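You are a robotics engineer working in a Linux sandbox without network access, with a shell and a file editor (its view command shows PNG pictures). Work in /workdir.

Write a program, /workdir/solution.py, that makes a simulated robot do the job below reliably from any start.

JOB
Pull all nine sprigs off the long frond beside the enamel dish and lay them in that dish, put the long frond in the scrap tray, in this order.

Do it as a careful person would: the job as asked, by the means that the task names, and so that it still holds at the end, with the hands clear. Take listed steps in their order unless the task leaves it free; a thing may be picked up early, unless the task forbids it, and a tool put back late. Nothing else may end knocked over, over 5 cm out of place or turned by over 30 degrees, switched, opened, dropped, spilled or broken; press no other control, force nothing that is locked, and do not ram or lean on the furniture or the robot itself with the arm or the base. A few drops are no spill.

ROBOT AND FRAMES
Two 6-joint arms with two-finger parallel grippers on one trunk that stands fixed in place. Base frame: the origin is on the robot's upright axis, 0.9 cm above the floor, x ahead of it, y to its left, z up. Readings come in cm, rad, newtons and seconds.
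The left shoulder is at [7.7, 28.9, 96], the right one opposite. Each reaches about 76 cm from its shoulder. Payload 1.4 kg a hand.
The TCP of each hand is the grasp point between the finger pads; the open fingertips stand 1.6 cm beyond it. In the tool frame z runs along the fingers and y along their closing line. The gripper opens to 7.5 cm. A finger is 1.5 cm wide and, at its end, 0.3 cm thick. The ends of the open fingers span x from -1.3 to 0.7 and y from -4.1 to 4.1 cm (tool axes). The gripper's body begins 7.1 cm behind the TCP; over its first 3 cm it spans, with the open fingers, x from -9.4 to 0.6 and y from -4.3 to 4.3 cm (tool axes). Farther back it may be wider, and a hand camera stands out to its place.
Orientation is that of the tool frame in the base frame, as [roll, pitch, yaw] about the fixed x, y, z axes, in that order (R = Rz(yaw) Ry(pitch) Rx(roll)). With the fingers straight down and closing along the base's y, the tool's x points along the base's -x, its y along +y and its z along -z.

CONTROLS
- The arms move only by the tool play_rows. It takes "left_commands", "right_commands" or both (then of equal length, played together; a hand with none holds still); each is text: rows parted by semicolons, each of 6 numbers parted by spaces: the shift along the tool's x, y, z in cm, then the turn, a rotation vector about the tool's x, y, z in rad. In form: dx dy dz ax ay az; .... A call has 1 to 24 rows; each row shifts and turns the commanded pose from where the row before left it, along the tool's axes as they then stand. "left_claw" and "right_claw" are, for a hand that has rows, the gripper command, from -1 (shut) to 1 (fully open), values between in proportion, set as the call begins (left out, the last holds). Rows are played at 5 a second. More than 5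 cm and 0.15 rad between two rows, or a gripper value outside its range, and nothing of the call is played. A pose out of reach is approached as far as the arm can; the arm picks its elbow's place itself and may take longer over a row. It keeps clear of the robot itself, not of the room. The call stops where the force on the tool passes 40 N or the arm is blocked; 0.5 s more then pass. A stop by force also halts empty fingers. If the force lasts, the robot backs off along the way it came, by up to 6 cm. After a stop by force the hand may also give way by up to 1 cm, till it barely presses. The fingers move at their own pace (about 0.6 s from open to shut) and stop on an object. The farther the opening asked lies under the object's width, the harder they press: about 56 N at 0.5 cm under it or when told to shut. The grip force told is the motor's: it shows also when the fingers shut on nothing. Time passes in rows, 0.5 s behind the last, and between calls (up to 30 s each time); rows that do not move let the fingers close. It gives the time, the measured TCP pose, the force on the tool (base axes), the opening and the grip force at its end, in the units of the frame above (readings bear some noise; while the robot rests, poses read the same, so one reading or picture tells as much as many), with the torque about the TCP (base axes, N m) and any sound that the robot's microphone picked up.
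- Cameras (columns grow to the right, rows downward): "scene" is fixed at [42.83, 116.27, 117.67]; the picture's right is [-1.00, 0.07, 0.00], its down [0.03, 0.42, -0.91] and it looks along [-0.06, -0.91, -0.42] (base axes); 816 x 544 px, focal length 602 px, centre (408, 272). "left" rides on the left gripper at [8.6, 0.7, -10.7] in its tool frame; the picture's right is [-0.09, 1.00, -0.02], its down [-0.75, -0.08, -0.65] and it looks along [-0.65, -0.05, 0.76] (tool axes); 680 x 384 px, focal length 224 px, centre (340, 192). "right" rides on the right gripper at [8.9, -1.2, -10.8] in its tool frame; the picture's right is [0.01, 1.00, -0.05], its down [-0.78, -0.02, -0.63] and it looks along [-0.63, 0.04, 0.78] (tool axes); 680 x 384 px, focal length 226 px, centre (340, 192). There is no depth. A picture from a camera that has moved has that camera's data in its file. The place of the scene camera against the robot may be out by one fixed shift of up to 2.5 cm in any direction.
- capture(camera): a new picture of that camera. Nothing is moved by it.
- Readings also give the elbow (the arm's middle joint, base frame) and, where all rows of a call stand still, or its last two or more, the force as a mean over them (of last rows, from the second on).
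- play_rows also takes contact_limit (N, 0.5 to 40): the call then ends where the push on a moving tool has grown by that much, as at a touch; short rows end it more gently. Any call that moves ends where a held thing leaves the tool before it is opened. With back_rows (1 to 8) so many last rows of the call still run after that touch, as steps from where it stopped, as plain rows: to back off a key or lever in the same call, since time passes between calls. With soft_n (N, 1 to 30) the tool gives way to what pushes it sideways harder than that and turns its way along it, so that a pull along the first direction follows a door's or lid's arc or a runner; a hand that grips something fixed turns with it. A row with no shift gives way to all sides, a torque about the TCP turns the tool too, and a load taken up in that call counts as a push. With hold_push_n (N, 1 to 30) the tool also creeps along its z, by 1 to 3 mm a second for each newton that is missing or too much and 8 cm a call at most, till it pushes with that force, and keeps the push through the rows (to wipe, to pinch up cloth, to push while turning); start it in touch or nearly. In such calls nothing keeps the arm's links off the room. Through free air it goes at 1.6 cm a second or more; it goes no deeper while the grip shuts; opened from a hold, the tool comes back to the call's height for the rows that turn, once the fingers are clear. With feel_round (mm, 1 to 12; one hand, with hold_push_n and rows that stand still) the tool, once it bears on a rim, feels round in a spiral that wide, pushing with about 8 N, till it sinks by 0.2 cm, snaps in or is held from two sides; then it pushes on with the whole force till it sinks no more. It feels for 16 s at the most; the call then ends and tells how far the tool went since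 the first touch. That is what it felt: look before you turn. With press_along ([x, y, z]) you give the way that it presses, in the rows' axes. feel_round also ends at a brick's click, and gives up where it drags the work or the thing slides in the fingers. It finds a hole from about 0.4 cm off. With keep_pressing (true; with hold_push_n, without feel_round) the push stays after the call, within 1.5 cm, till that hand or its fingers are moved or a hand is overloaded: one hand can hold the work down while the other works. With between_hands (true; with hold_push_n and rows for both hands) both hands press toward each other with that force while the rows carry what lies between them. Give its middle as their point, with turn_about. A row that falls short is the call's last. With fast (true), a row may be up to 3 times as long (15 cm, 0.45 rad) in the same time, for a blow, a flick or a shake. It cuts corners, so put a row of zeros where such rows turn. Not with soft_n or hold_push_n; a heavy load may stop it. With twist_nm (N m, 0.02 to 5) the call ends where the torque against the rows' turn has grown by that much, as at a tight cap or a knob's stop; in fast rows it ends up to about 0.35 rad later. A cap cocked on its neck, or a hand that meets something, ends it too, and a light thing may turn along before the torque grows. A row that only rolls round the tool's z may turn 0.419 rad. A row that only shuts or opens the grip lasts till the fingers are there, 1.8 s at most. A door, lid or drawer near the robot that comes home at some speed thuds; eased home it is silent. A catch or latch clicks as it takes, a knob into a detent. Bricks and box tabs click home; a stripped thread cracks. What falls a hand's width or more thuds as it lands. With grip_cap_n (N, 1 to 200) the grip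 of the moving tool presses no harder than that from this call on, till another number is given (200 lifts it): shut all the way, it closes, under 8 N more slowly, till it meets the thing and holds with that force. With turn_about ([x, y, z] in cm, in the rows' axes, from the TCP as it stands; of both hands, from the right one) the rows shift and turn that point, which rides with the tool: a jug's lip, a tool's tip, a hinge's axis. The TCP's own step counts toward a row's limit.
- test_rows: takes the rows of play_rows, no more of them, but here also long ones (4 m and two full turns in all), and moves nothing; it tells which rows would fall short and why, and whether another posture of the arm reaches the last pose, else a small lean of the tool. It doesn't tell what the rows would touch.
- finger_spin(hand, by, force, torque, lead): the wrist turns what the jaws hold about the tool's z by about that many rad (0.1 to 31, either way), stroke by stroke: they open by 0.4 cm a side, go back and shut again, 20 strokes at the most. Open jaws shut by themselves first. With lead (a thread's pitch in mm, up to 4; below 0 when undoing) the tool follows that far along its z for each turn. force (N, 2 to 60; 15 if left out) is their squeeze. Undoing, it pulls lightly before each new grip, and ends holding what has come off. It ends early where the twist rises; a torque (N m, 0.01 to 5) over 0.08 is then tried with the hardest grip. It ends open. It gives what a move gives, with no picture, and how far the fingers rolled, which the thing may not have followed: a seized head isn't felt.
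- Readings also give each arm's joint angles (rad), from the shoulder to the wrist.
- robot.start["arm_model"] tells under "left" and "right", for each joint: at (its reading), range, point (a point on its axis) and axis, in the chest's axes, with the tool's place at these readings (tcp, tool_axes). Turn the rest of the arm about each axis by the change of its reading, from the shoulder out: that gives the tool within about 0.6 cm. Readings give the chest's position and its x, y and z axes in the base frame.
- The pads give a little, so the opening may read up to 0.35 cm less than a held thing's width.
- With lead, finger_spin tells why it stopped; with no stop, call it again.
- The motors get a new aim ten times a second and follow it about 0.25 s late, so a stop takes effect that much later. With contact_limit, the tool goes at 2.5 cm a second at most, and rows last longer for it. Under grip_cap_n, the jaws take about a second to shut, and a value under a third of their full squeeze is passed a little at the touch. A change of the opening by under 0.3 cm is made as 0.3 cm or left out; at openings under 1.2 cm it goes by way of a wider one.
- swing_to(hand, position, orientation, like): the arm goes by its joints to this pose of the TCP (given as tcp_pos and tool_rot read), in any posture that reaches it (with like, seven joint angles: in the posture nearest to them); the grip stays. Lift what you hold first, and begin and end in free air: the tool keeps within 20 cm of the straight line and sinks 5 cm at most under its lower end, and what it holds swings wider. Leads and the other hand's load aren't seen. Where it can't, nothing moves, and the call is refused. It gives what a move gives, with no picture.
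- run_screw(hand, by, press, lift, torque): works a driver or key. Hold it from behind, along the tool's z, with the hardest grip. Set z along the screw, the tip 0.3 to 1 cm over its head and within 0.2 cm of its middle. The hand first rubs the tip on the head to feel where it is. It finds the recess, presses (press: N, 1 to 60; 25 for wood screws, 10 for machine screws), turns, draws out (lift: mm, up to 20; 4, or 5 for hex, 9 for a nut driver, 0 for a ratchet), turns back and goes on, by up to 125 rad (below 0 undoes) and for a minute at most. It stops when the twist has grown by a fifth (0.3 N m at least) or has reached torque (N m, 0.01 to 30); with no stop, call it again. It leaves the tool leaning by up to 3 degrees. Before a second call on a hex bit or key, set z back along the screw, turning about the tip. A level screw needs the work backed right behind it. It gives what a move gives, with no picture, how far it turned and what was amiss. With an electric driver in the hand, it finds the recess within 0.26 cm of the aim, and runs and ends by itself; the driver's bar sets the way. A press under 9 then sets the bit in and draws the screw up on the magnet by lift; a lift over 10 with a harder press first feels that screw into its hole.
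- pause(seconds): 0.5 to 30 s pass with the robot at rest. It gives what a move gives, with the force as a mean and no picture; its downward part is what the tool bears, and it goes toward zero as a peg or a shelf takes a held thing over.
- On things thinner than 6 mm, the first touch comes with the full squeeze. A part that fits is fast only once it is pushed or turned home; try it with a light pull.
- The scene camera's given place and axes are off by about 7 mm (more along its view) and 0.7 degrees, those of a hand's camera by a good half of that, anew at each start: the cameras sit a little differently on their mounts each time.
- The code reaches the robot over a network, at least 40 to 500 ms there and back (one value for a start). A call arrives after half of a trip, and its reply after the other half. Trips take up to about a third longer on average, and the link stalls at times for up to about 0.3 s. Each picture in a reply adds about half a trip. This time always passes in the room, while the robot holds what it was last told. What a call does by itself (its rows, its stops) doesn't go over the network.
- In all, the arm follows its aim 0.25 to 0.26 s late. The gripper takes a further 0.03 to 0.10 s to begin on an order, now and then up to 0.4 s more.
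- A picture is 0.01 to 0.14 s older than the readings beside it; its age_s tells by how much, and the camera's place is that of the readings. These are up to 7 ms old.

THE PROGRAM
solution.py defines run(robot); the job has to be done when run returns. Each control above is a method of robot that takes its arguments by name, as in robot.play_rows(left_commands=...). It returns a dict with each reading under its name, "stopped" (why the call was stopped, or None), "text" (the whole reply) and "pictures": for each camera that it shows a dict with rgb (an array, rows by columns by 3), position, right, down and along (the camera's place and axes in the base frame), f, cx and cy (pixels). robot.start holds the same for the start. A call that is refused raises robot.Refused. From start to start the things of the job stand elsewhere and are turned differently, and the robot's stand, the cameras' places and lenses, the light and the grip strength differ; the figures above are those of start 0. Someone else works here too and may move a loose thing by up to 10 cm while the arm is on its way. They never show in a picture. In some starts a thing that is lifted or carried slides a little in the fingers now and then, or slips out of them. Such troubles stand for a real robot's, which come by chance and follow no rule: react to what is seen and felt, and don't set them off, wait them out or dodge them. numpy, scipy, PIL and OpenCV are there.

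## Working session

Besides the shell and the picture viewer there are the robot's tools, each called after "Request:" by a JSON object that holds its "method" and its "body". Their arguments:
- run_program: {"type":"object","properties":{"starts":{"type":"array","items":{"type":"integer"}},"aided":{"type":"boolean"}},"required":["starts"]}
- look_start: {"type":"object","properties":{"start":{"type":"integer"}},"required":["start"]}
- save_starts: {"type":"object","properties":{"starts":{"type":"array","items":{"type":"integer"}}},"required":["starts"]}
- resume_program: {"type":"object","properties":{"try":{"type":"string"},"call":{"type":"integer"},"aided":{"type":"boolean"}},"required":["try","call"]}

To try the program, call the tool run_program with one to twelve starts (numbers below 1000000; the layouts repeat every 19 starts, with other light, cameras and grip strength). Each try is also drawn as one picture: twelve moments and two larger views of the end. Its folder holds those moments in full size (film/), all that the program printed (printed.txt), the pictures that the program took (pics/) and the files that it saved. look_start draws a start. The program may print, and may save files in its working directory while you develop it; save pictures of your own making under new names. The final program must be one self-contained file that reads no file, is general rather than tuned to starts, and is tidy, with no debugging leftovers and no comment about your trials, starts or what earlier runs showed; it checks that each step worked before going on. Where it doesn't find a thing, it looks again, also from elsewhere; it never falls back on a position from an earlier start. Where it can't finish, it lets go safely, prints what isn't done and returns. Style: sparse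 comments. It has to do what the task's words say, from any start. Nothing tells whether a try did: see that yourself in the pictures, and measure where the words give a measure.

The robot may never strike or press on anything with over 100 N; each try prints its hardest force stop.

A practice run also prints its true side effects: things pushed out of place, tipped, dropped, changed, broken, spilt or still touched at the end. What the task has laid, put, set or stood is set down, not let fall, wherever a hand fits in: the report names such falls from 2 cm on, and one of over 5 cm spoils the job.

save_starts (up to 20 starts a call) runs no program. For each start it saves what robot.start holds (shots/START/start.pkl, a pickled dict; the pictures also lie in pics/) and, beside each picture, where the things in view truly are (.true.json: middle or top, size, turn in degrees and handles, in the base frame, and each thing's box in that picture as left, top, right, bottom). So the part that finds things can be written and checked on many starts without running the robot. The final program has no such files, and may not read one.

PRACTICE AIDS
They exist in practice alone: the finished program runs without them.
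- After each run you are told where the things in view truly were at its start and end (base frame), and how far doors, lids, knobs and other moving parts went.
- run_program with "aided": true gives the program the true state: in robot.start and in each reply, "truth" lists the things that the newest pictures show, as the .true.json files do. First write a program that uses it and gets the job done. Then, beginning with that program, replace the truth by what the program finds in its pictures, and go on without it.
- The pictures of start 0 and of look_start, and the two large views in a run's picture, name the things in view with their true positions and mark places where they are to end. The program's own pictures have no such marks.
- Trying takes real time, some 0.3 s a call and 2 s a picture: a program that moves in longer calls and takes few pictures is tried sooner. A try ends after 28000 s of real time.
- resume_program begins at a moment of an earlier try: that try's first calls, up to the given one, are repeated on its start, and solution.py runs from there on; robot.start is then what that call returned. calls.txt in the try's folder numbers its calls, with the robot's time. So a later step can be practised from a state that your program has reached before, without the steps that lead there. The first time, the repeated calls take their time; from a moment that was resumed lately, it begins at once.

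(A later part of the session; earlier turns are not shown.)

```bash
cd /workdir && cat parts/p6_job.py
```

```text
# ---------------------------------------------------------------- the job

SPRIG_PULL = 2.4
# How far the frond may be from its expected pose: along, across, up; roll, pitch, yaw.
SLIGHT_DOUBT = np.array([0.8, 0.8, 0.5, 0.05, 0.03, 0.04])
ROLLING_DOUBT = np.array([0.8, 0.8, 0.5, 0.25, 0.03, 0.04])
WIDE_DOUBT = np.array([2.0, 2.0, 2.0, 0.15, 0.1, 0.1])
# Which of these a picture of the bare stem can tell.
FROM_ABOVE, FROM_BEHIND, FROM_ASIDE = np.maximum([[1, 1, 0, 0, 0, 1], [0, 1, 0, 0, 0, 1], [1, 1, 0, 0, 1, 0]], 0.02)
MOST_STEPS, MOST_SETBACKS_IN_A_ROW, MOST_TRIES, MOST_SEARCHES = 70, 5, 3, 6


class Job:
    def __init__(self, robot):
        self.left, self.right = Arm(robot, "left"), Arm(robot, "right")
        self.left.other, self.right.other = self.right, self.left
        self.site = Site()
        self.dish, self.tray = self.site.dish, self.site.tray
        self.frond = self.holder = self.placing = self.seat = self.load = None
        self.attached, self.tried_grasps = list(range(len(SPRIG_ROOTS))), []
        self.tries, self.times_missed = np.zeros((2, len(SPRIG_ROOTS)))
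        self.laid = self.setbacks = self.searches = 0
        self.located = self.gathered = False

    @property
    def bench(self):
        return self.dish.pose.p[2]

    @property
    def frond_pose(self):
        """While a hand holds the frond, its placing is kept in that hand's frame."""
        return self.holder.pose @ self.placing if self.holder else self.placing

    @property
    def scrapped(self):
        if self.holder or not (self.gathered and self.located):
            return False
        ends = (self.tray.pose.inverse @ self.placing)(STEM_ENDS)
        return self.tray.edge_distance(ends).max() < 0 and ends[:, 2].max() < self.tray.height / 2

    def set_frond(self, pose, holder):
        self.holder, self.placing = holder, holder.pose.inverse @ pose if holder else pose

    def check_hold(self):
        if self.holder and self.holder.empty:
            self.set_frond(self.holder.last_full @ self.placing, None)
            raise Setback("the frond slipped out of the hand")

    # ---- finding things

    def find_dish(self):
        arm, heights = self.left, (71, 73, 75, 77, 79)
        pose = None if self.setbacks else self.dish.find(arm.look(), heights)
        for y in (10, 35, -10):
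            pose = pose or self.dish.find(arm.look_at([45, y, 75], 0, 36), heights)
        if pose is None:
            raise Setback("the dish wasn't found")
        views = arm.calibrate([arm.look_at(pose.p, yaw, height + 2 * self.setbacks)
                               for yaw, height in ((-0.7, 26), (0, 30), (0.5, 26))])
        poses = [self.dish.find(view, heights) for view in views]
        if None in poses:
            raise Setback("the dish wasn't seen from every side")
        skew, self.dish.pose = wrist_skew(views, poses)
        arm.skew = arm.skew + skew
        self.dish.bench = self.tray.bench = self.bench
        note("dish", truth_error(self.dish.pose, name="enamel dish"))  #dbg

    def find_tray(self):
        arm, tray, height = self.left, self.tray, 30 + 2 * self.setbacks
        for beyond in (41, 52, 30):
            tray.pose = tray.find(arm.look_at(self.dish.pose.p + [0, beyond, 0], 0, height + 3), [self.bench])
            if tray.pose and tray.follow(arm.look_at(tray.pose.p, tray.pose.yaw - np.pi / 2, height)):
                note("tray", truth_error(self.tray.pose, name="scrap tray"))  #dbg
                return
        tray.pose = None
        raise Setback("the scrap tray wasn't found")

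    def search_frond(self, near):
        """Rough pose of the lying frond, and the arm that looks at it."""
        for aside in (0, -13, 13, -30, 30):
            spot = lifted(near[:2] + [0, aside], self.bench)
            arm = self.left if spot[1] > 0 and self.frond else self.right
            if abs(arm.other.pose.p[1] - spot[1]) < 35:
                arm.other.park(self.bench + 20)
            view = arm.look_at(spot, 0, 30 + 2 * self.setbacks, 0.4)
            if self.frond:
                self.follow_nearer_vessel(view)
            self.dish.mark_clutter(view)
            rough = spot_frond(view, spot, self.attached, self.placing and self.placing.yaw)
            if rough:
                return rough, arm
        raise Setback("the frond wasn't found")

    def learn_frond(self):
        rough, arm = self.search_frond(self.dish.pose.p - [0, 40, 0])
        middle = rough([18, 0, 0])
        rough = spot_frond(arm.look_at(middle, rough.yaw - 1.0, 28), middle, self.attached)
        if rough is None:
            raise Setback("the frond wasn't found")
        stations = ((0, (5, 16, 26, 36)), (-np.pi / 2, (31, 13)), (-np.pi, (35, 25, 15, 4)))
        views = arm.calibrate([arm.look_at(rough([along, 0, 0]), rough.yaw + turn, 20, 0.4)
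                               for turn, places in stations for along in places])
        self.frond = Frond(views, rough)
        arm.skew = arm.skew + self.frond.skew
        self.set_frond(self.frond.pose, None)
        self.located = True
        row = self.tray.pose.p - middle
        self.site.strip = Pose.level(self.dish.pose.p, np.arctan2(row[1], row[0]))
        self.site.near_end = self.site.strip.inverse(self.frond.pose.p)[0]
        note("learnt", truth_error(self.frond.pose))  #dbg

    def locate_frond(self):
        self.placing, arm = self.search_frond(self.placing(STEM_MIDDLE))
        view = arm.look_at(self.placing(STEM_MIDDLE), self.placing.yaw % np.pi - np.pi / 2, 26)
        self.follow_nearer_vessel(view)
        for _ in range(2):
            if self.attached:
                self.sight_frond(view, WIDE_DOUBT)
            else:
                self.sight_stem(view, WIDE_DOUBT * FROM_ABOVE)
                self.placing = self.site.resting_pose(self.placing)
        self.located = True
        note("located", truth_error(self.placing), "in tray frame", (self.tray.pose.inverse @ self.placing)([[0, 0, 0], [33, 0, 0]]).ravel(), "tray", truth_error(self.tray.pose, name="scrap tray"))  #dbg

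    def sight(self, view, doubt, guesses, least_fit):
        """Bring the frond's pose up to date from a picture; guesses are lists of the sprigs that it may have."""
        self.check_hold()
        about = self.placing.inverse(FINGERTIP) if self.holder else STEM_MIDDLE
        for sprigs in guesses:
            pose, fit = self.frond.track(view, self.frond_pose, sprigs, about, doubt)
            note("    sight", fit, "x", self.frond.last[0][:3], np.degrees(self.frond.last[0][3:]).round(1), truth_error(pose), "tilt", np.degrees(pose.R[2, :2]).round(1))  #dbg
            if fit > least_fit:
                return self.set_frond(pose, self.holder)
        raise Setback("the frond isn't where it was expected")

    def sight_stem(self, view, doubt):
        self.dish.mark_clutter(view)
        self.sight(view, doubt, [[]], 0.55)

    def sight_frond(self, view, doubt=SLIGHT_DOUBT, least_fit=0.6):
        self.dish.mark_clutter(view)
        guesses = [self.attached] + [self.sprigs_seen(view)] * bool(self.holder)
        self.sight(view, doubt * (1 if guesses[-1] else FROM_ABOVE), guesses, least_fit)
        seen = self.sprigs_seen(view)
        self.times_missed += 1
        self.times_missed[seen] = 0
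        popped_unasked = self.left.pops + len(self.attached) > len(SPRIG_ROOTS)
        in_doubt = [sprig for sprig in self.attached if self.times_missed[sprig] < 3 and not popped_unasked]
        if seen != self.attached: note("ATTACHED", self.attached, "->", seen, in_doubt, self.frond.leafiness(view, self.frond_pose))  #dbg
        self.attached = sorted({*seen, *in_doubt})

    def sprigs_seen(self, view):
        return [sprig for sprig, leafy in enumerate(self.frond.leafiness(view, self.frond_pose))
                if (not leafy < 0.1 if sprig in self.attached else leafy > 0.25 and self.tries[sprig] < MOST_TRIES)]

    def follow_nearer_vessel(self, view):
        min(self.dish, self.tray, key=lambda vessel: np.linalg.norm(vessel.pose.p - view.tool.p)).follow(view)

    def follow_dish(self, arm, view):
        """Keep up with the dish; if it has gone from the picture, look from higher up."""
        if not self.dish.follow(view):
            for aside in (0, 12, -12):
                if self.dish.follow(arm.look_at(self.dish.pose.p + [0, aside, 0], 0, 28)):
                    raise Setback("the dish was moved")
            raise Setback("the dish wasn't found")

    def follow_tray(self, view):
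        view.count_as_hand(self.frond_pose(self.frond.outline([]) - STEM_RADIUS * UP), 0.7)
        return self.tray.follow(view)

    def survey(self):
        """Draw the frond back, and look over it and the dish from above."""
        self.draw_back()
        view = self.left.look_at(self.dish.pose([-15, 1, 0]), self.site.strip.yaw - 1.7, 33, 0.44)
        self.follow_dish(self.left, view)
        self.dish.take_stock(view)
        self.check_hold()
        try:
            self.sight_frond(view, least_fit=0.6 - 0.05 * self.setbacks)
        except Setback:
            if self.setbacks < 1 and self.attached:
                self.sight_frond(self.holder.look(), WIDE_DOUBT)
                self.sight_frond(view)
            elif len(self.attached) > 2:
                raise
        return view

    # ---- handling the frond

    def line_up(self, arm, grasp, above, within):
        """Bring the hand to a height over a grasp on the frond, by its own camera."""
        goal = (self.frond_pose @ grasp.tool).shifted(above * UP)
        # A lying frond may have been pushed along, so that one pair of sprigs passes for the next.
        least_fit = (0.72 if self.holder else 0.86) - 0.04 * self.setbacks if self.attached else 0.6
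        for allowed in within * np.linspace(1, 2, 5):
            arm.settle(goal, within=0.68 * within)
            if arm is self.left and grasp.width < 1:
                self.sight_stem(arm.look(), SLIGHT_DOUBT * FROM_BEHIND)
            else:
                self.sight_frond(arm.look(), ROLLING_DOUBT if self.holder is self.left else SLIGHT_DOUBT, least_fit)
            goal = (self.frond_pose @ grasp.tool).shifted(above * UP)
            miss = goal.inverse(arm.pose(FINGERTIP)) - FINGERTIP
            note("   line_up", above, miss, np.degrees(rotvec(goal.R.T @ arm.pose.R)).round(1))  #dbg
            if abs(miss[1]) < allowed and np.linalg.norm(miss) < 2.5 * allowed:
                return goal
        raise Setback(f"the {arm.side} hand didn't come into line")

    def close_in(self, arm, grasp, above=0.0):
        expected = self.frond_pose(grasp.tips)
        goal = self.line_up(arm, grasp, APPROACH_HEIGHT - above, 0.6)
        droop = (expected - self.frond_pose(grasp.tips))[2]
        if self.holder and droop > 0.6:
            self.holder.shift(droop * UP)
            goal = self.line_up(arm, grasp, APPROACH_HEIGHT, 0.6)
        arm.settle(goal, within=0.2, tries=2)
        self.line_up(arm, grasp, above, 0.15)

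    def grip_stem(self, arm):
        pose = self.frond_pose
        if not 0.1 < arm.grip(FIRST_STEM_GRIP) < 1.0:
            raise Setback(f"the {arm.side} hand missed the stem")
        note("   width", arm.opening)  #dbg
        return pose

    def pick_up_frond(self):
        pose, self.located = self.frond_pose, False
        options = [(grasp.cost + 10, self.right, grasp) for grasp in butt_grasps()]
        if not self.attached:
            options += [(grasp.cost + 5 * (not self.site.is_clear((pose @ grasp.tool).shifted(UP), grasp.opening)),
                         self.left, grasp) for grasp in middle_grasps() if self.left.slack(pose @ grasp.tool) > 0
                        and self.site.plan_scrapping(self.left, grasp.tool)]
        options = [(cost, arm, grasp) for cost, arm, grasp in options
                   if arm.slack((pose @ grasp.tool).shifted(2 * UP)) > 0.03]
        if not options:
            raise Setback("the frond is out of reach")
        _, arm, grasp = min(options, key=lambda option: option[0])
        note("pick", arm.side, grasp.tips, grasp.tool.R[:, 2])  #dbg
        if np.linalg.norm(arm.other.pose.p - pose(grasp.tips)) < 45:
            arm.other.park(self.bench + 20)
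        arm.move((pose @ grasp.tool).shifted(6 * UP))
        arm.open(grasp.opening)
        self.close_in(arm, grasp, 0.4)
        arm.touch_down((self.frond_pose @ grasp.tool).p[2] - 0.6)
        self.set_frond(self.grip_stem(arm), arm)
        self.seat = grasp.tool
        tip_up = -0.03 * bool(self.attached) * pose.R[:, 1]
        arm.move(arm.aim.turned(tip_up, arm.aim(FINGERTIP)).shifted(1.5 * UP), 3)
        arm.grip(STEM_GRIP)
        arm.shift(max(self.bench + CARRY_HEIGHT - self.frond_pose(grasp.tips * [1, 0, 0])[2], 0) * UP)
        self.sight_frond(arm.look())

    def carry_frond(self, pose):
        """Level the frond at the new height where it is, then take it there; going ahead, its tip is kept high."""
        now, hold = self.frond_pose, self.placing.inverse
        level = Pose.level(lifted(now.p[:2], pose.p[2]), now.yaw)
        if now([[0, 0, 0], [STEM_LENGTH, 8, 0], [STEM_LENGTH, -8, 0]])[:, 2].min() < pose.p[2] - 0.7:
            self.holder.settle(level @ hold, within=0.3, tries=2)
        if now.inverse(pose.p)[0] > 2:
            raised = Pose(0.6 * UP, rot([0, -0.06, 0])) @ hold
            self.holder.move(pose @ raised, 12, [level @ raised] * 2)
        self.holder.settle(pose @ hold, 12, within=0.3, tries=2)

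    def draw_back(self, through=None):
        """Take the frond away from the dish; given a spot, the stem keeps running through that."""
        if self.holder is not self.right:
            return
        now, hold = self.frond_pose, self.placing.inverse
        spots = [self.dish.pose([-17, 0, 0])] + [through] * (through is not None)
        rest = self.site.plan_rest(self.holder, hold, spots)
        if through is not None:
            way = [Pose.level(butt, np.arctan2(*(through - butt)[1::-1])) @ hold
                   if np.linalg.norm(through - butt) < STEM_LENGTH + 6 else rest @ hold
                   for butt in np.linspace(now.p, rest.p, 11)[1:]]
            self.holder.move(way[-1], 12, [tool for tool in way if np.linalg.norm(tool.p - way[-1].p) > 1])
        elif np.linalg.norm(rest.p - now.p) > 4:
            self.carry_frond(rest)

    def plan_meeting(self, grasps, pull=None):
        outline = self.frond.outline(self.attached)
        return self.site.plan_meeting(self.holder, self.placing, self.seat, grasps, outline, pull)

    def meet(self, pose, grasp):
        """Bring the frond to a pose and the free hand over the grasp; who makes room goes first."""
        arm = self.holder.other
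        note("MEET", arm.side, self.attached[-1:], "cost", grasp.cost, "at", self.dish.pose.inverse(pose(grasp.tips)), np.degrees(pose.yaw), "tips", grasp.tips, np.degrees(hand_yaw(grasp.tool)), grasp.tool.R[2, :2], "w", grasp.width, grasp.opening)  #dbg
        nearing = ((pose @ self.placing.inverse).p - self.holder.pose.p) @ (arm.pose.p - self.holder.pose.p) > 0
< truncated lines 287-301 >
... from the same side to the look and to the grasp takes up the joints' play alike.
            arm.move(over_tip, via=[over_tip.shifted(4 * pose.R[:, 0])])
            self.sight_stem(arm.look(), WIDE_DOUBT * FROM_ABOVE)
        self.close_in(arm, grasp)

    def hand_over(self, grasps):
        giver, taker = self.holder, self.holder.other
        plan = self.plan_meeting(grasps)
        if plan is None:
            raise Setback("the hands can't meet on the stem")
        _, pose, grasp = plan
        self.meet(pose, grasp)
        if self.setbacks:
            taker.shift(-0.7 * min(self.setbacks, 2) * UP)
        pose = self.grip_stem(taker)
        taker.grip(STEM_GRIP)
        self.set_frond(pose, taker)
        self.seat = grasp.tool
        giver.open(3)
        giver.shift(8 * np.sign((giver.pose.p - taker.pose.p) @ pose.R[:, 0]) * pose.R[:, 0] + 7 * UP, 8)

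    def take_butt_back(self):
        grasps = air_grasps([2.1], (-0.85, -0.7))
        for grasp in grasps:
            grasp.cost += 14 * self.site.strain(self.right, grasp.tool)
        self.hand_over(grasps)

    # ---- sprigs

    def pluck(self):
        self.survey()
        if not self.attached:
            return
        arm, sprig = self.left, self.attached[-1]
        hull, others = self.frond.hulls[sprig], self.frond.outline(self.attached[:-1])
        points = np.vstack([self.frond.leaves[sprig], lifted(SPRIG_ROOTS[sprig], STEM_RADIUS)])
        grasps = edge_grasps(points, SPRIG_DIRECTIONS[sprig], others,
                             (0.25, 0.4, 0.55), (0, -0.15, 0.15, -0.3, 0.3), (0, 0.2, 0.4, 0.8))
        for grasp, tried in itertools.product(grasps, self.tried_grasps):
            grasp.cost += 1.5 * grasp.resembles(tried)
        plan = self.plan_meeting(grasps, SPRIG_PULL * SPRIG_DIRECTIONS[sprig])
        note("plan", sprig, plan and plan[0])  #dbg
        steep_hold = self.seat.R[0, 2] < 0.6
        if sprig < 6 and (plan is None or steep_hold and plan[0] > (3.5 if sprig < 4 else 13)):
            bare = max(self.frond.hulls[i][:, 0].max() for i in self.attached) + 5
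            places = np.minimum(bare + np.arange(0, 10, 3), STEM_LENGTH - 1.5)
            return self.hand_over(air_grasps(places, (0.3, 0.5)))
        if plan is None:
            raise Setback("the hands can't meet at the next sprig")
        _, pose, grasp = plan
        self.tried_grasps.append(grasp)
        self.meet(pose, grasp)
        if sprig not in self.attached:
            raise Setback("the next sprig is no longer on the frond")
        outward = self.frond_pose.R @ SPRIG_DIRECTIONS[sprig]
        away = squared(arm.aim).shifted(SPRIG_PULL * outward)
        self.pull_off(sprig, grasp, outward)
        self.load = arm, grasp, hull
        arm.move(away, 6, [Pose(lifted(away.p[:2], arm.aim.p[2]), arm.aim.R)])
        self.tries[sprig] = MOST_TRIES
        self.draw_back(self.frond_pose(grasp.tips * [1, -0.4, 0]))

    def pull_off(self, sprig, grasp, outward):
        """Pinch the sprig and work it loose till it pops: roll it, lift it, bend it tipward, draw the hands apart."""
        arm, pops = self.left, self.left.pops
        self.tries[sprig] += 1
        along, across, _ = self.frond_pose.R.T
        ahead, side = heading(hand_yaw(arm.aim)), SPRIG_DIRECTIONS[sprig, 1]
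        roll = 0.2 * ahead * np.sign(np.cross(ahead, UP) @ (along + across / 2))
        tipward, swing, none = 1.7 * abs(side) * along, -0.1 * side * UP, np.zeros(3)
        pulls = [(arm, none, roll), (arm, UP, none), (arm, none, -1.6 * roll),
                 (arm, tipward - UP / 2, 0.6 * roll + swing), (arm, tipward, swing),
                 (arm, 3 * outward, none), *[(self.holder, -1.5 * outward, none)] * 4]
        done = 0  #dbg
        held = arm.take_sprig(grasp.width)
        width = arm.opening  #dbg
        for puller, pull, turn in pulls:
            if arm.pops > pops or not held or arm.pushing or self.holder.pushing:
                break
            straight = puller.aim.shifted(pull)
            turned = straight.turned(turn, straight(PAD))
            with contextlib.suppress(Setback):
                puller.move(turned if puller.slack(turned) > 0.02 else straight, 3)
            held = arm.pinch(SLACK_GRIP if arm.pops > pops else SPRIG_GRIP)
            done += 1  #dbg
        note("   PULL", sprig, round(np.degrees(hand_yaw(grasp.tool))), round(float(grasp.width), 1), locals().get("width"), arm.opening, done, arm.pops - pops)  #dbg
        if arm.pops > pops or (arm.opening < NARROWEST_SPRIG and self.tries[sprig] > 1):
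            self.attached.remove(sprig)
        if arm.pops == pops or not held:
            arm.open(grasp.opening)
            raise Setback("no sprig came away in the fingers")

    def lay(self):
        arm, grasp, hull = self.load

        def check_load():
            if not arm.pinch(SLACK_GRIP):
                self.load = None
                raise Setback("a sprig slipped out of the hand")

        check_load()
        self.draw_back()
        if self.holder is None:
            arm.other.park(self.bench + 20)
        place = self.site.plan_laying(arm, grasp, hull, len(self.attached))
        if place is None:
            raise Setback("no place in the dish is within reach")
        note("  LAY", place(FINGERTIP), np.degrees(hand_yaw(self.dish.pose @ place)), place.R[2, 2])  #dbg
        planned = self.dish.pose @ place
        if self.dish.edge_distance(self.dish.pose.inverse(arm.pose.p)) > -3.5:
            arm.settle(hovering(squared(arm.aim), self.bench + CROSSING_HEIGHT), within=0.5, tries=1)
            arm.move(hovering(planned, self.bench + CROSSING_HEIGHT), 12)
        arm.settle(hovering(planned, self.bench + HOVER_HEIGHT), 12, within=0.6)
        self.follow_dish(arm, arm.look())
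        tool = self.dish.pose @ place
        if np.linalg.norm(tool.p - planned.p) > 2.5:
            raise Setback("the dish was moved")
        arm.settle(hovering(tool, self.bench + HOVER_HEIGHT), within=0.35, tries=2)
        arm.shift((tool.p[2] - max(arm.aim.p[2], arm.pose.p[2])) * UP)
        check_load()
        note("   release", arm.pose.p - tool.p, arm.opening)  #dbg
        self.load = None
        self.laid += 1
        arm.open(max(arm.opening, grasp.width) + RELEASE)
        arm.move(hovering(arm.aim, self.bench + CROSSING_HEIGHT), 5)
        arm.open(FULL_OPENING)
        arm.shift(4 * UP, 8)

    def gather(self):
        """Look for a sprig that has come to lie outside the dish, and pick it up."""
        if self.holder is self.left:
            self.bring_stem()
        arm = self.holder.other
        if arm is self.left:
            view = self.survey()
            if arm.pops < len(SPRIG_ROOTS) and not self.setbacks:
                self.sight_frond(self.holder.look())
        else:
            view = arm.look_at(self.dish.pose.p, 0, 28, 0.42)
            self.follow_dish(arm, view)
        if self.attached:
            return
        leaves = self.site.stray_leaves(view, self.dish.pose([0 if arm is self.left else -11, 0, 0]), 21)
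        for along in (-26, -46):
            if leaves is None and self.laid < len(SPRIG_ROOTS):
                spot = self.site.strip([along, 0, 0])
                view = arm.look_at(spot, 0, 28, 0.42) if arm is self.right else view
                leaves = self.site.stray_leaves(view, spot, 18)
        self.searches += 1
        if leaves is not None and self.searches < MOST_SEARCHES:
            if self.pick_up_sprig(arm, leaves):
                return
            if arm is self.left:
                return self.take_stem_over()
        if leaves is not None:
            print("Not done: a sprig outside the dish couldn't be picked up.")
        self.gathered = True

    def pick_up_sprig(self, arm, leaves):
        """False if the arm can't reach it."""
        bench = Pose(self.bench * UP)
        rim = bench.inverse(self.dish.pose(self.dish.edge))
        facing = np.arctan2(*(self.dish.pose.p - leaves.mean(0))[1::-1])
        grasp = None
        for height in (10, 4.5, 4.5):
            view = arm.look() if grasp else arm.look_at(leaves.mean(0), facing, 24, 0.2)
            seen = self.site.stray_leaves(view, leaves.mean(0) * [1, 1, 0] + bench.p, 4)
            if seen is None and grasp is None:
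                raise Setback("a loose sprig went out of sight")
            if seen is not None and (grasp is None or len(seen) > 0.75 * len(leaves)):
                leaves = seen
            points = bench.inverse(leaves)
            grasps = edge_grasps(points, UP, rim, (0, 0.25, 0.5), (0, -0.15, 0.15), (0, 0.5, 1.0))
            grasps = grasps or edge_grasps(points, UP, rim[:0], (0.25, 0.5), [0], [0])
            note("STRAY", arm.side, self.dish.pose.inverse(leaves.mean(0)), len(leaves), len(grasps))  #dbg
            grasps.sort(key=lambda way: way.cost + (3 * np.abs(way.tool.R - grasp.tool.R).max() if grasp
                                                    else -np.cos(hand_yaw(way.tool) - facing)))
            grasp = next((way for way in grasps if arm.slack(bench @ way.tool) > 0.06
                          and self.site.is_clear((bench @ way.tool).shifted(3 * UP), way.opening)), None)
            if grasp is None:
                return False
            arm.open(grasp.opening)
            arm.settle((bench @ grasp.tool).shifted(height * UP), 12, within=0.3)
        tool = bench @ grasp.tool
        on_rim = self.dish.edge_distance(self.dish.pose.inverse(tool.p)) < 2.5
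        arm.settle(tool.shifted((3.5 if on_rim else 1.2) * UP), within=0.3, tries=1)
        arm.touch_down(tool.p[2])
        if not arm.take_sprig(grasp.width + 0.4):
            raise Setback("the fingers shut on no sprig")
        self.load = arm, grasp, convex(leaves[:, :2])
        self.laid -= self.laid == len(SPRIG_ROOTS)
        arm.move(hovering(arm.aim, self.bench + CROSSING_HEIGHT), 6)
        return True

    # ---- the stem

    def take_stem_over(self):
        if self.setbacks > 1:
            self.survey()
        grasps = air_grasps(STEM_LENGTH / 2 + np.arange(0, 10, 3), (0.3, 0.15, 0.45), below=0.55)
        self.hand_over([grasp for grasp in grasps if self.site.plan_scrapping(self.left, grasp.tool)])

    def bring_stem(self):
        """Carry the stem to where the camera sees the tray's near end; gives the tool's pose in the tray."""
        arm, hold, strip = self.left, self.placing.inverse, self.site.strip
        place = self.site.plan_scrapping(arm, hold)
        if place is None:
            raise Setback("the scrap tray is out of reach")
        self.right.park(self.bench + 20)
        short = (self.tray.pose @ place).shifted(strip.R @ [-14, 0, 4.6])
        if np.linalg.norm(short.p - arm.pose.p) > 3:
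            arm.settle(Pose(lifted(arm.pose.p[:2], short.p[2]), arm.aim.R), within=0.4, tries=2)
        for along, yaw in ((-6, -np.pi / 2), (6, -0.5)):
            turning = strip @ Pose.level([along, 5, 0], yaw) @ upright(hold)
            if hand_yaw(turning) - hand_yaw(arm.pose) > 0.3 and strip.inverse(arm.pose.p)[0] < along:
                arm.move(Pose(lifted(turning.p[:2], short.p[2] + 0.4), turning.R), 12)
        arm.settle(short, 10, within=0.6, tries=1)
        self.check_hold()
        return place

    def scrap_stem(self):
        arm, place = self.left, self.bring_stem()
        planned = self.tray.pose @ place
        if not self.follow_tray(arm.look()):
            spot = self.tray.pose([4 * self.setbacks - 6, 0, 0])
            if not self.follow_tray(arm.look_at(spot, self.tray.pose.yaw - 1.0, 34)):
                raise Setback("the scrap tray wasn't found")
            self.bring_stem()
        note("tray", truth_error(self.tray.pose, name="scrap tray"), "stem", truth_error(self.frond_pose))  #dbg
        tool = self.tray.pose @ place
        if np.linalg.norm(tool.p - planned.p) > 3:
            raise Setback("the scrap tray was moved")
        arm.settle(tool.shifted(4.6 * UP), 10, within=0.25)
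        arm.settle(tool.shifted(0.4 * UP), within=0.3, tries=1)
        arm.touch_down(tool.p[2] - 0.3)
        note("stem", truth_error(self.frond_pose))  #dbg
        self.check_hold()
        self.set_frond(self.frond_pose, None)
        arm.open(arm.opening + 0.45)
        arm.open(2.0)
        arm.shift(8 * UP, 8)

    # ---- the order of work

    def next_step(self):
        if self.frond is None:
            return self.learn_frond if self.tray.pose else self.find_tray if self.dish.pose else self.find_dish
        if self.load:
            return self.lay
        if self.holder is None:
            return self.pick_up_frond if self.located else self.locate_frond
        if self.attached:
            return self.pluck if self.holder is self.right else self.take_butt_back
        if not self.gathered:
            return self.gather
        return self.scrap_stem if self.holder is self.left else self.take_stem_over

    def back_off(self):
        for arm in (self.left, self.right):
            laden = self.load and self.load[0] is arm
            rise = self.bench + (6 if laden else 14) - arm.pose.p[2] if self.dish.pose else 0
            if arm is not self.holder and rise > 1:
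                if not laden:
                    arm.open(max(arm.opening + 0.5, 2.5))
                with contextlib.suppress(Setback):
                    arm.shift(rise * UP, 8)

    def work(self):
        for _ in range(MOST_STEPS):
            try:
                self.check_hold()
                if self.setbacks:
                    self.back_off()
                note("==", self.next_step().__name__)  #dbg
                self.next_step()()
                self.setbacks = 0
            except Setback as setback:
                note("SETBACK", setback)  #dbg
                self.setbacks += 1
                if self.setbacks > MOST_SETBACKS_IN_A_ROW:
                    raise
            if self.scrapped:
                return
        raise Setback("too many steps had to be repeated")

    def let_go(self):
        """Set down whatever the hands hold, and take them clear."""
        self.back_off()
        with contextlib.suppress(Setback):
            self.draw_back()
        for arm in {self.holder, self.load and self.load[0]} - {None}:
            with contextlib.suppress(Setback):
                arm.shift(min(self.bench + 5.5 - arm.pose.p[2], 0) * UP)
                arm.touch_down(self.bench + 2)
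            arm.open(arm.opening + 1.5)
        self.holder = self.load = None
        self.back_off()


def run(robot):
    job = Job(robot)
    STATE["job"] = job  #dbg
    try:
        job.work()
    except (Setback, robot.Refused) as trouble:
        note("FAILED", trouble)  #dbg
        sprigs = "" if job.gathered else "not all sprigs are in the dish, and "
        print(f"Not done: {sprigs}the frond isn't in the scrap tray ({trouble}).")
        with contextlib.suppress(Setback, robot.Refused):
            job.let_go()
```

```bash
cd /workdir && cat parts/p5_plan.py
```

```text
# ---------------------------------------------------------------- planning

# Heights over the bench: of a held frond, and of fingertips that cross the dish's rim or stay inside it.
CARRY_HEIGHT, CROSSING_HEIGHT, HOVER_HEIGHT = 4.6, 4.3, 3.5
FINGER_THICKNESS, RELEASE, APPROACH_HEIGHT = 0.55, 1.6, 3.6


class Grasp:
    """A tool pose in the frame of the thing that it takes."""

    def __init__(self, tool, width, opening, cost):
        self.tool, self.width, self.opening, self.cost = tool, width, opening, cost
        self.tips = tool(FINGERTIP)

    def resembles(self, other):
        turn = np.abs(self.tool.R[:, 0] - other.tool.R[:, 0]).max()
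        return turn < 0.12 and np.linalg.norm(self.tips - other.tips) < 2


def edge_grasps(points, outward, others, leans, side_leans, backs):
    """Ways to pinch a sprig where both pads meet its outline squarely, with the fingers clear of other points.

    backs are the distances by which the hand may keep short of the sprig's widest place. A hand that
    faces outward reaches deeper, since the sprig would tip out under the fingers' sloping edges.
    """
    edge, along = polygon_points(convex(points[:, :2])), np.arange(-4, 4, 0.1)
    ways, costs = [], []
    for yaw in np.radians(np.arange(-180, 180, 5)):
        frame = Pose.level(points.mean(0) * [1, 1, 0], yaw)
        own, outline, near = map(frame.inverse, (points, edge, others))
        cuts = np.abs(outline[:, 0] - along[:, None]) < 0.3
        chords = np.where(cuts, outline[:, 1], -9).max(1) - np.where(cuts, outline[:, 1], 9).min(1)
        sides, width = (own[:, 1].min(), own[:, 1].max()), np.ptp(own[:, 1])
        heights = [own[np.abs(own[:, 1] - side) < 0.3, 2].mean() for side in sides]
        widest = along[chords > chords.max() - 0.15]
        spot = np.array([widest.mean(), np.mean(sides), np.mean(heights)])
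        ways.append((frame @ Pose(spot), near - lifted(spot[:2]), width, heights[1] - heights[0], np.ptp(widest)))
        taper = np.abs(outline[outline[:, 0] > spot[0] + 2.5, 1:2] - sides).min(initial=0.25)
        costs.append(8 * (width - chords.max()) + 0.3 * width - 5 * taper)
    costs = ndimage.uniform_filter1d(costs, 5, mode="wrap")
    grasps, good_ways = [], np.flatnonzero(costs < costs.min() + 2.5)
    for i, lean, side_lean, back in itertools.product(good_ways, leans, side_leans, backs):
        frame, near, width, step, flank = ways[i]
        ahead, aside, up = (near + [back, 0, 0]).T
        front = 1.25 + np.maximum(0.4 * up, 0.1 + 1.3 * lean) + 0.6 * np.maximum(-aside * side_lean, 0)
        abreast = (-ahead < 1.25 + min(0.4, 1.6 * lean) * up) & (ahead < front)
        beside = np.abs(aside[abreast]).min(initial=9) - width / 2
        gap = min((FULL_OPENING - width) / 2, 0.6 * (beside - FINGER_THICKNESS), 1.2)
        if gap > 0.45:
            uneven = abs(step - width * side_lean)
            deeper = (0.45 + uneven / 3) * (frame.R[:, 0] @ outward > 0)
            tool = hand_at(frame([-back, 0, -deeper]), frame.yaw, lean, side_lean, PAD)
            awkward = lean + 4 * lean ** 3 + 15 * side_lean ** 2 + 8 * (back / max(flank, 1)) ** 2 + 1.5 * uneven ** 2
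            grasps.append(Grasp(tool, width, width + 2 * gap, costs[i] + 4 * (1.2 - gap) ** 2 + awkward))
    least = min((grasp.cost for grasp in grasps), default=0)
    return [Grasp(grasp.tool, grasp.width, grasp.opening, 1.5 * (grasp.cost - least)) for grasp in grasps]


def stem_grasp(along, yaw, lean, side_lean, below, cost):
    """A grasp across the stem whose lowest finger corner comes that far below the stem."""
    tool = hand_at([along, 0, STEM_RADIUS], yaw, lean, side_lean)
    lowest = tool([[x, 0, FINGERTIP[2]] for x in (-1.3, 0.7)])[:, 2].min()
    down = unit(np.cross([1, 0, 0], tool.R[:, 1]))
    return Grasp(tool.shifted(-(lowest + below) * down / down[2]), 2 * STEM_RADIUS, 2.4, cost)


def butt_grasps():
    """Holds on a lying frond that keep the hand and its camera as far from the sprigs as they can."""
    return [stem_grasp(along, -np.pi, lean, side_lean, 0, lean + 2 * abs(side_lean) + 20 * side_lean ** 2 + 0.3 * along)
            for along in (2.1, 3.0) for lean in np.arange(-0.55, 0.61, 0.05)
            for side_lean in np.arange(-0.28, 0.29, 0.04)]


def air_grasps(places, leans, below=0.8):
    return [stem_grasp(along, -np.pi, lean, side_lean, below, 0.3 * i + 0.5 * j + 2 * abs(side_lean))
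            for i, along in enumerate(places) for j, lean in enumerate(leans) for side_lean in (0, 0.2, 0.4)]


def middle_grasps():
    return [stem_grasp(STEM_LENGTH / 2 + off, yaw, lean, side_lean, 0, 0.2 * abs(off) - lean + 3 * abs(side_lean))
            for off, yaw, lean, side_lean
            in itertools.product((0, -4, 4, 8), (0, -np.pi), (0, 0.15, 0.3), (0, -0.13, 0.13, -0.26, 0.26))]


def upright(hold):
    """A hold about the stem's middle, with the hand facing along x and not leaning aside."""
    R = rot(np.pi * (hold.R[1, 1] < 0) * UP) @ rot([-np.arctan(hold.R[2, 1] / hold.R[1, 1]), 0, 0])
    return Pose(-R @ STEM_MIDDLE, R) @ hold


def backdrop(tool, z):
    """Spots at a height that the camera sees behind what the hand comes down on."""
    spots = tool(PAD) + plane_grid((-2, 2.1), (-2, 2.1), 0.5).reshape(-1, 3)
    rays = spots - (tool(CAMERA) + np.outer([0, APPROACH_HEIGHT], UP))[:, None]
    return (spots + rays * (z - spots[:, 2:]) / np.minimum(rays[..., 2:], -1)).reshape(-1, 3)


def carry_height(hold):
    """Height for a held frond at which the hand's body, too, stays well off the bench."""
    return max(CARRY_HEIGHT, 2.5 - hold(HandShape(0).points)[:, 2].min())


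class Site:
    """The dish and the tray on a free strip of bench, which has tall things along its far side."""

    def __init__(self):
        self.dish, self.tray = Dish(), Tray()
        self.strip = self.near_end = None

    def is_clear(self, tool, opening):
        shape = HandShape(opening)
        along, aside, up = self.strip.inverse(tool(shape.points)).T
        behind = (along > -25) & (aside < -np.interp(up, (4, 9), (14, 11))) & (up < 16)
        rims = np.vstack([vessel.pose(vessel.edge) for vessel in (self.dish, self.tray)])
        return up.min() > 0.3 and not behind.any() and shape.distance(tool, rims) > 0.4

    def wrist_room(self, arm, p, R):
        """How far the wrist's motor keeps from the tall things, with a wider berth once it has brushed one."""
        _, aside, up = self.strip.inverse(arm.chain.wrist_motor(p, R)).T
        return np.maximum(aside + 10.5, up - 19) - min(arm.brushes, 3)

    def strain(self, arm, hold):
        """How hard it is for an arm with that hold on the frond to bring its lowest sprigs over the dish."""
        tools = [self.strip @ Pose.level([-11, 2, carry_height(hold)], yaw) @ hold.shifted([-8.5, 0, 0])
                 for yaw in (0, 0.1, 0.2, 0.3)]
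        return min(max(0.3 - arm.slack(tool), 0) + max(-self.wrist_room(arm, tool.p, tool.R), 0) for tool in tools)

    def plan_meeting(self, holder, in_hand, seat, grasps, outline, pull):
        """Where one arm should hold the frond for the other: (cost, frond's pose, grasp), or None.

        A sprig, which is to go by pull, comes over a free part of the dish if it can; the stem over bare bench.
        """
        hold, now, dish, taker = in_hand.inverse, holder.pose @ in_hand, self.dish, holder.other
        corners = lifted(convex(outline[:, :2]))
        for_sprig = pull is not None
        local = plane_grid((-39, 2), (-9, 12.1), 1 / 1.5, carry_height(hold)).reshape(-1, 3)
        exposure = np.interp(dish.edge_distance(local), (-5, 0, 4, 25), (0, 5, 5.5, 9) if for_sprig else (3, 1.2, 0, 0))

        def stations(grasp):
            return [grasp.tool, squared(grasp.tool).shifted(pull)] if for_sprig else [grasp.tool]

        def crowding(grasp):
            holding, taking = HandShape(2 * STEM_RADIUS), HandShape(grasp.opening)
            apart = min(min(taking.distance(tool, seat(holding.points)), holding.distance(seat, tool(taking.points)))
                        for tool in stations(grasp) + [grasp.tool.shifted(up * UP) for up in (4, 7)])
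            over = min(taking.distance(tool, outline[::4], taking.BEHIND_FINGERS) for tool in stations(grasp))
            tight = 1.5 * max(3 - apart, 0) ** 2 + max(2.5 - over, 0) ** 2 + 10 * max(1.3 - min(apart, over), 0)
            return grasp.cost + tight if min(apart, over) > 0.4 else np.inf

        best = (np.inf, None, None)
        for least, grasp in sorted(((crowding(grasp), grasp) for grasp in grasps), key=lambda item: item[0]):
            hands = [(tool, grasp.opening) for tool in stations(grasp)] + [(hold, 1.0)]
            shut = [(tool, grasp.width - 0.5) for tool in stations(grasp)]
            fingers = np.vstack([finger_points(tool, opening) for tool, opening in shut + hands])
            behind = backdrop(grasp.tool, SPRIG_HEIGHT - CARRY_HEIGHT)
            options = []
            for yaw in self.strip.yaw + np.radians(np.arange(-54, 55, 6)) if least < best[0] else ():
                R = rot(yaw * UP)
                butts = dish.pose(local) - R @ (grasp.tips * [1, 1, 0])
                tips = dish.pose.inverse(butts[:, None] + fingers @ R.T)
                at_rim = np.abs(dish.edge_distance(tips)) < 2.2
                at_rim[:, -1] |= dish.edge_distance(tips[:, -1]) < 0
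                rise = np.where(at_rim, CROSSING_HEIGHT - tips[..., 2], 0).max(1, initial=0)
                butts += np.outer(rise, UP)
                arms = [(arm, butts + R @ tool.p, R @ tool.R) for arm, tool in ((holder, hold), (taker, grasp.tool))]
                slack = np.min([arm.chain.slack(*tool) for arm, *tool in arms], 0)
                berth = np.min([self.wrist_room(arm, *tool) for arm, *tool in arms], 0)
                farthest = self.strip.inverse(butts[:, None] + corners @ R.T)[..., 1].min(1)
                astray, brink = (self.strip.inverse(butts + R @ spot)[:, 1] for spot in (STEM_ENDS[1] / 3, grasp.tips))
                hand, end = (dish.pose.inverse(butts + R @ spot) for spot in (grasp.tips, STEM_ENDS[1]))
                end_unclear = 0.7 * np.maximum(3 - dish.room(end), 0) + (dish.edge_distance(end) < 1)
                clutter = np.clip(1.5 - dish.room(dish.pose.inverse(butts[:, None] + behind @ R.T)) / 2, 0, 1).mean(1)
                cost = (least + exposure + 1.5 * rise + np.maximum(4 - dish.room(hand), 0) + 12 * clutter
                        + (2 * np.maximum(brink - 5.5, 0) if for_sprig else end_unclear)
                        + 0.03 * astray ** 2 + 1.5 * np.maximum(astray - 8, 0) + 10 * np.maximum(-berth, 0)
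                        + 8 * np.maximum(0.3 - slack, 0) + 0.02 * np.linalg.norm(butts - now.p, axis=1)
                        + np.where((slack > 0.12) & (farthest > -13), 0, np.inf))
                options += [(cost[i], Pose(butts[i], R)) for i in np.argsort(cost)[:8] if cost[i] < best[0]]
            for cost, pose in sorted(options, key=lambda option: option[0]):
                if all(self.is_clear(pose @ tool, opening) for tool, opening in hands):
                    best = (cost, pose, grasp)
                    break
        return best if best[1] else None

    def plan_laying(self, arm, grasp, hull, to_come):
        """Tool pose in the dish's frame for a held sprig: on free floor, leaving the near end to those to come."""
        dish, centre, edge = self.dish, lifted(hull.mean(0)), polygon_points(hull, 1.0)
        hold = squared(grasp.tool).shifted(-centre)
        leaves, core = np.vstack([edge, (edge[::3] + centre) / 2]) - centre, (edge[::2] - centre) / 3
        fingers = np.vstack([finger_points(hold, grasp.width + more) for more in (0, RELEASE)])
        spots = plane_grid((-10.2, 10.3), (-6, 6.1), 1 / 0.6).reshape(-1, 3)
        outward = heading(arm.bearing(dish.pose.p) - dish.pose.yaw - np.pi / 2)
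        options = []
        for yaw in np.radians(np.arange(0, 360, 10)):
            points, middle, tips = (spots[:, None] + part @ rot(yaw * UP).T for part in (leaves, core, fingers))
            inside = (dish.edge_distance(points).max(1) < -1.8) & (dish.edge_distance(tips).max(1) < -1.5)
            overlap = np.clip(1 - dish.room(points) / 0.5, 0, 1).mean(1)
            treading = np.clip(1.4 - dish.room(tips).min(1) / 0.6, 0, 1)
            packing = -spots[:, 0] - 0.5 * points[..., 0].min(1) - 0.25 * np.abs(spots[:, 1])
            packing = packing * min(0.1 + 0.6 * to_come, 1) + 60 * (dish.room(middle) < 0.2).mean(1)
            for tilt in (0, 0.1, 0.2):
                R = rot(tilt * outward) @ rot(yaw * UP)
                height = np.maximum(np.minimum(6 * overlap, 1.5) - (leaves @ R[2]).min(),
                                    1.2 * treading - (fingers @ R[2]).min())
                places = spots + R @ hold.p + np.outer(dish.floor + height, UP)
                slack = arm.chain.slack(dish.pose(places), dish.pose.R @ R @ hold.R)
                cost = packing + 120 * overlap + 6 * treading + 12 * tilt + np.where(inside & (slack > 0.1), 0, np.inf)
                options += [(cost[i], Pose(places[i], R @ hold.R))
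                            for i in np.argsort(cost)[:20] if cost[i] < np.inf]
        tools = (tool for _, tool in sorted(options, key=lambda option: option[0]))
        return next((tool for tool in tools if self.is_clear(dish.pose @ tool, grasp.width + 1)), None)

    def plan_rest(self, arm, hold, spots):
        """Pose for a held frond over the strip: behind some spots, or as far back as can be reached."""
        along = self.strip.inverse(spots)[:, 0].min()
        for back, yaw in itertools.product(range(26, -24, -2), (0, -0.15, -0.3, -0.45)):
            pose = self.strip @ Pose.level([along - back, 1, carry_height(hold)], yaw) @ Pose([-14, 0, 0])
            if arm.slack(pose @ hold) > 0.08:
                return pose
        raise Setback("the frond can't be drawn back from the dish")

    def plan_scrapping(self, arm, hold):
        """Tool pose in the tray's frame that lays a stem, held in that way, along the tray's middle."""
        # From a hand that leans aside, the stem slides down the lower finger.
        for roll in sorted(np.arange(-0.7, 0.71, 0.1), key=lambda roll: abs(abs(roll) - 0.3)):
            tool = Pose((self.tray.floor + STEM_RADIUS) * UP, rot([roll, 0, 0])) @ upright(hold)
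            tool = tool.shifted(max(self.tray.floor + 0.3 - tool(FINGERTIP)[2], 0) * UP)
            if arm.slack(self.tray.pose @ tool) > 0.12 and self.is_clear(self.tray.pose @ tool, 1.0):
                return tool
        return None

    def resting_pose(self, pose):
        """How a bare stem comes to lie there on the bench, the dish and the tray."""
        along = np.linspace(-STEM_LENGTH / 2, STEM_LENGTH / 2, 67)
        middle = Pose.level(lifted(pose(STEM_MIDDLE)[:2], self.strip.p[2]), pose.yaw)
        support = np.zeros(len(along))
        for vessel, filling in ((self.dish, 1.5), (self.tray, 0)):
            distance = vessel.edge_distance((vessel.pose.inverse @ middle)(np.outer(along, [1, 0, 0])))
            support += np.where(distance < -0.7, vessel.floor + filling, vessel.height * (distance < 0))
        height, slope = min(((support - slope * along).max(), slope) for slope in np.linspace(-0.25, 0.25, 51))
        return middle @ Pose(height * UP, rot([0, -slope, 0])) @ Pose([-STEM_LENGTH / 2, 0, 0])

    def stray_leaves(self, view, centre, radius):
        """Leaves of a single sprig that lies near a spot, outside the dish or on its rim; or None."""
        per_cm = 5
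        grid = centre + plane_grid(*[(-radius - 10, radius + 10)] * 2, per_cm, SPRIG_HEIGHT / 2)
        along, aside, _ = np.moveaxis(self.strip.inverse(grid), -1, 0)
        leafy = np.nan_to_num(view.sample(view.unhidden(view.leaf), grid)) > 0.55
        leafy &= along > self.near_end + 4
        outside = np.float32(leafy & (self.dish.edge_distance(self.dish.pose.inverse(grid)) > 0)) / per_cm ** 2
        close, wide = (cv2.filter2D(outside, -1, disc(reach * per_cm)) for reach in (3, 10))
        likely = (close > 1) & (wide < 60) & (np.linalg.norm(grid - centre, axis=-1) < radius)
        likely &= (-11.5 < aside) & (aside < 20) & (unit(view.camera.p - grid)[..., 2] > 0.5)
        note("   strays?", close.max(), wide.max(), likely.any())  #dbg
        if not likely.any():
            return None
        spot, points = grid[likely][blur(outside, 1.5 * per_cm)[likely].argmax()], grid[leafy]
        for reach in (3, 3.3, 3.6):
            leaves = points[np.linalg.norm(points - spot, axis=1) < reach]
            spot = leaves.mean(0)
        return leaves
```

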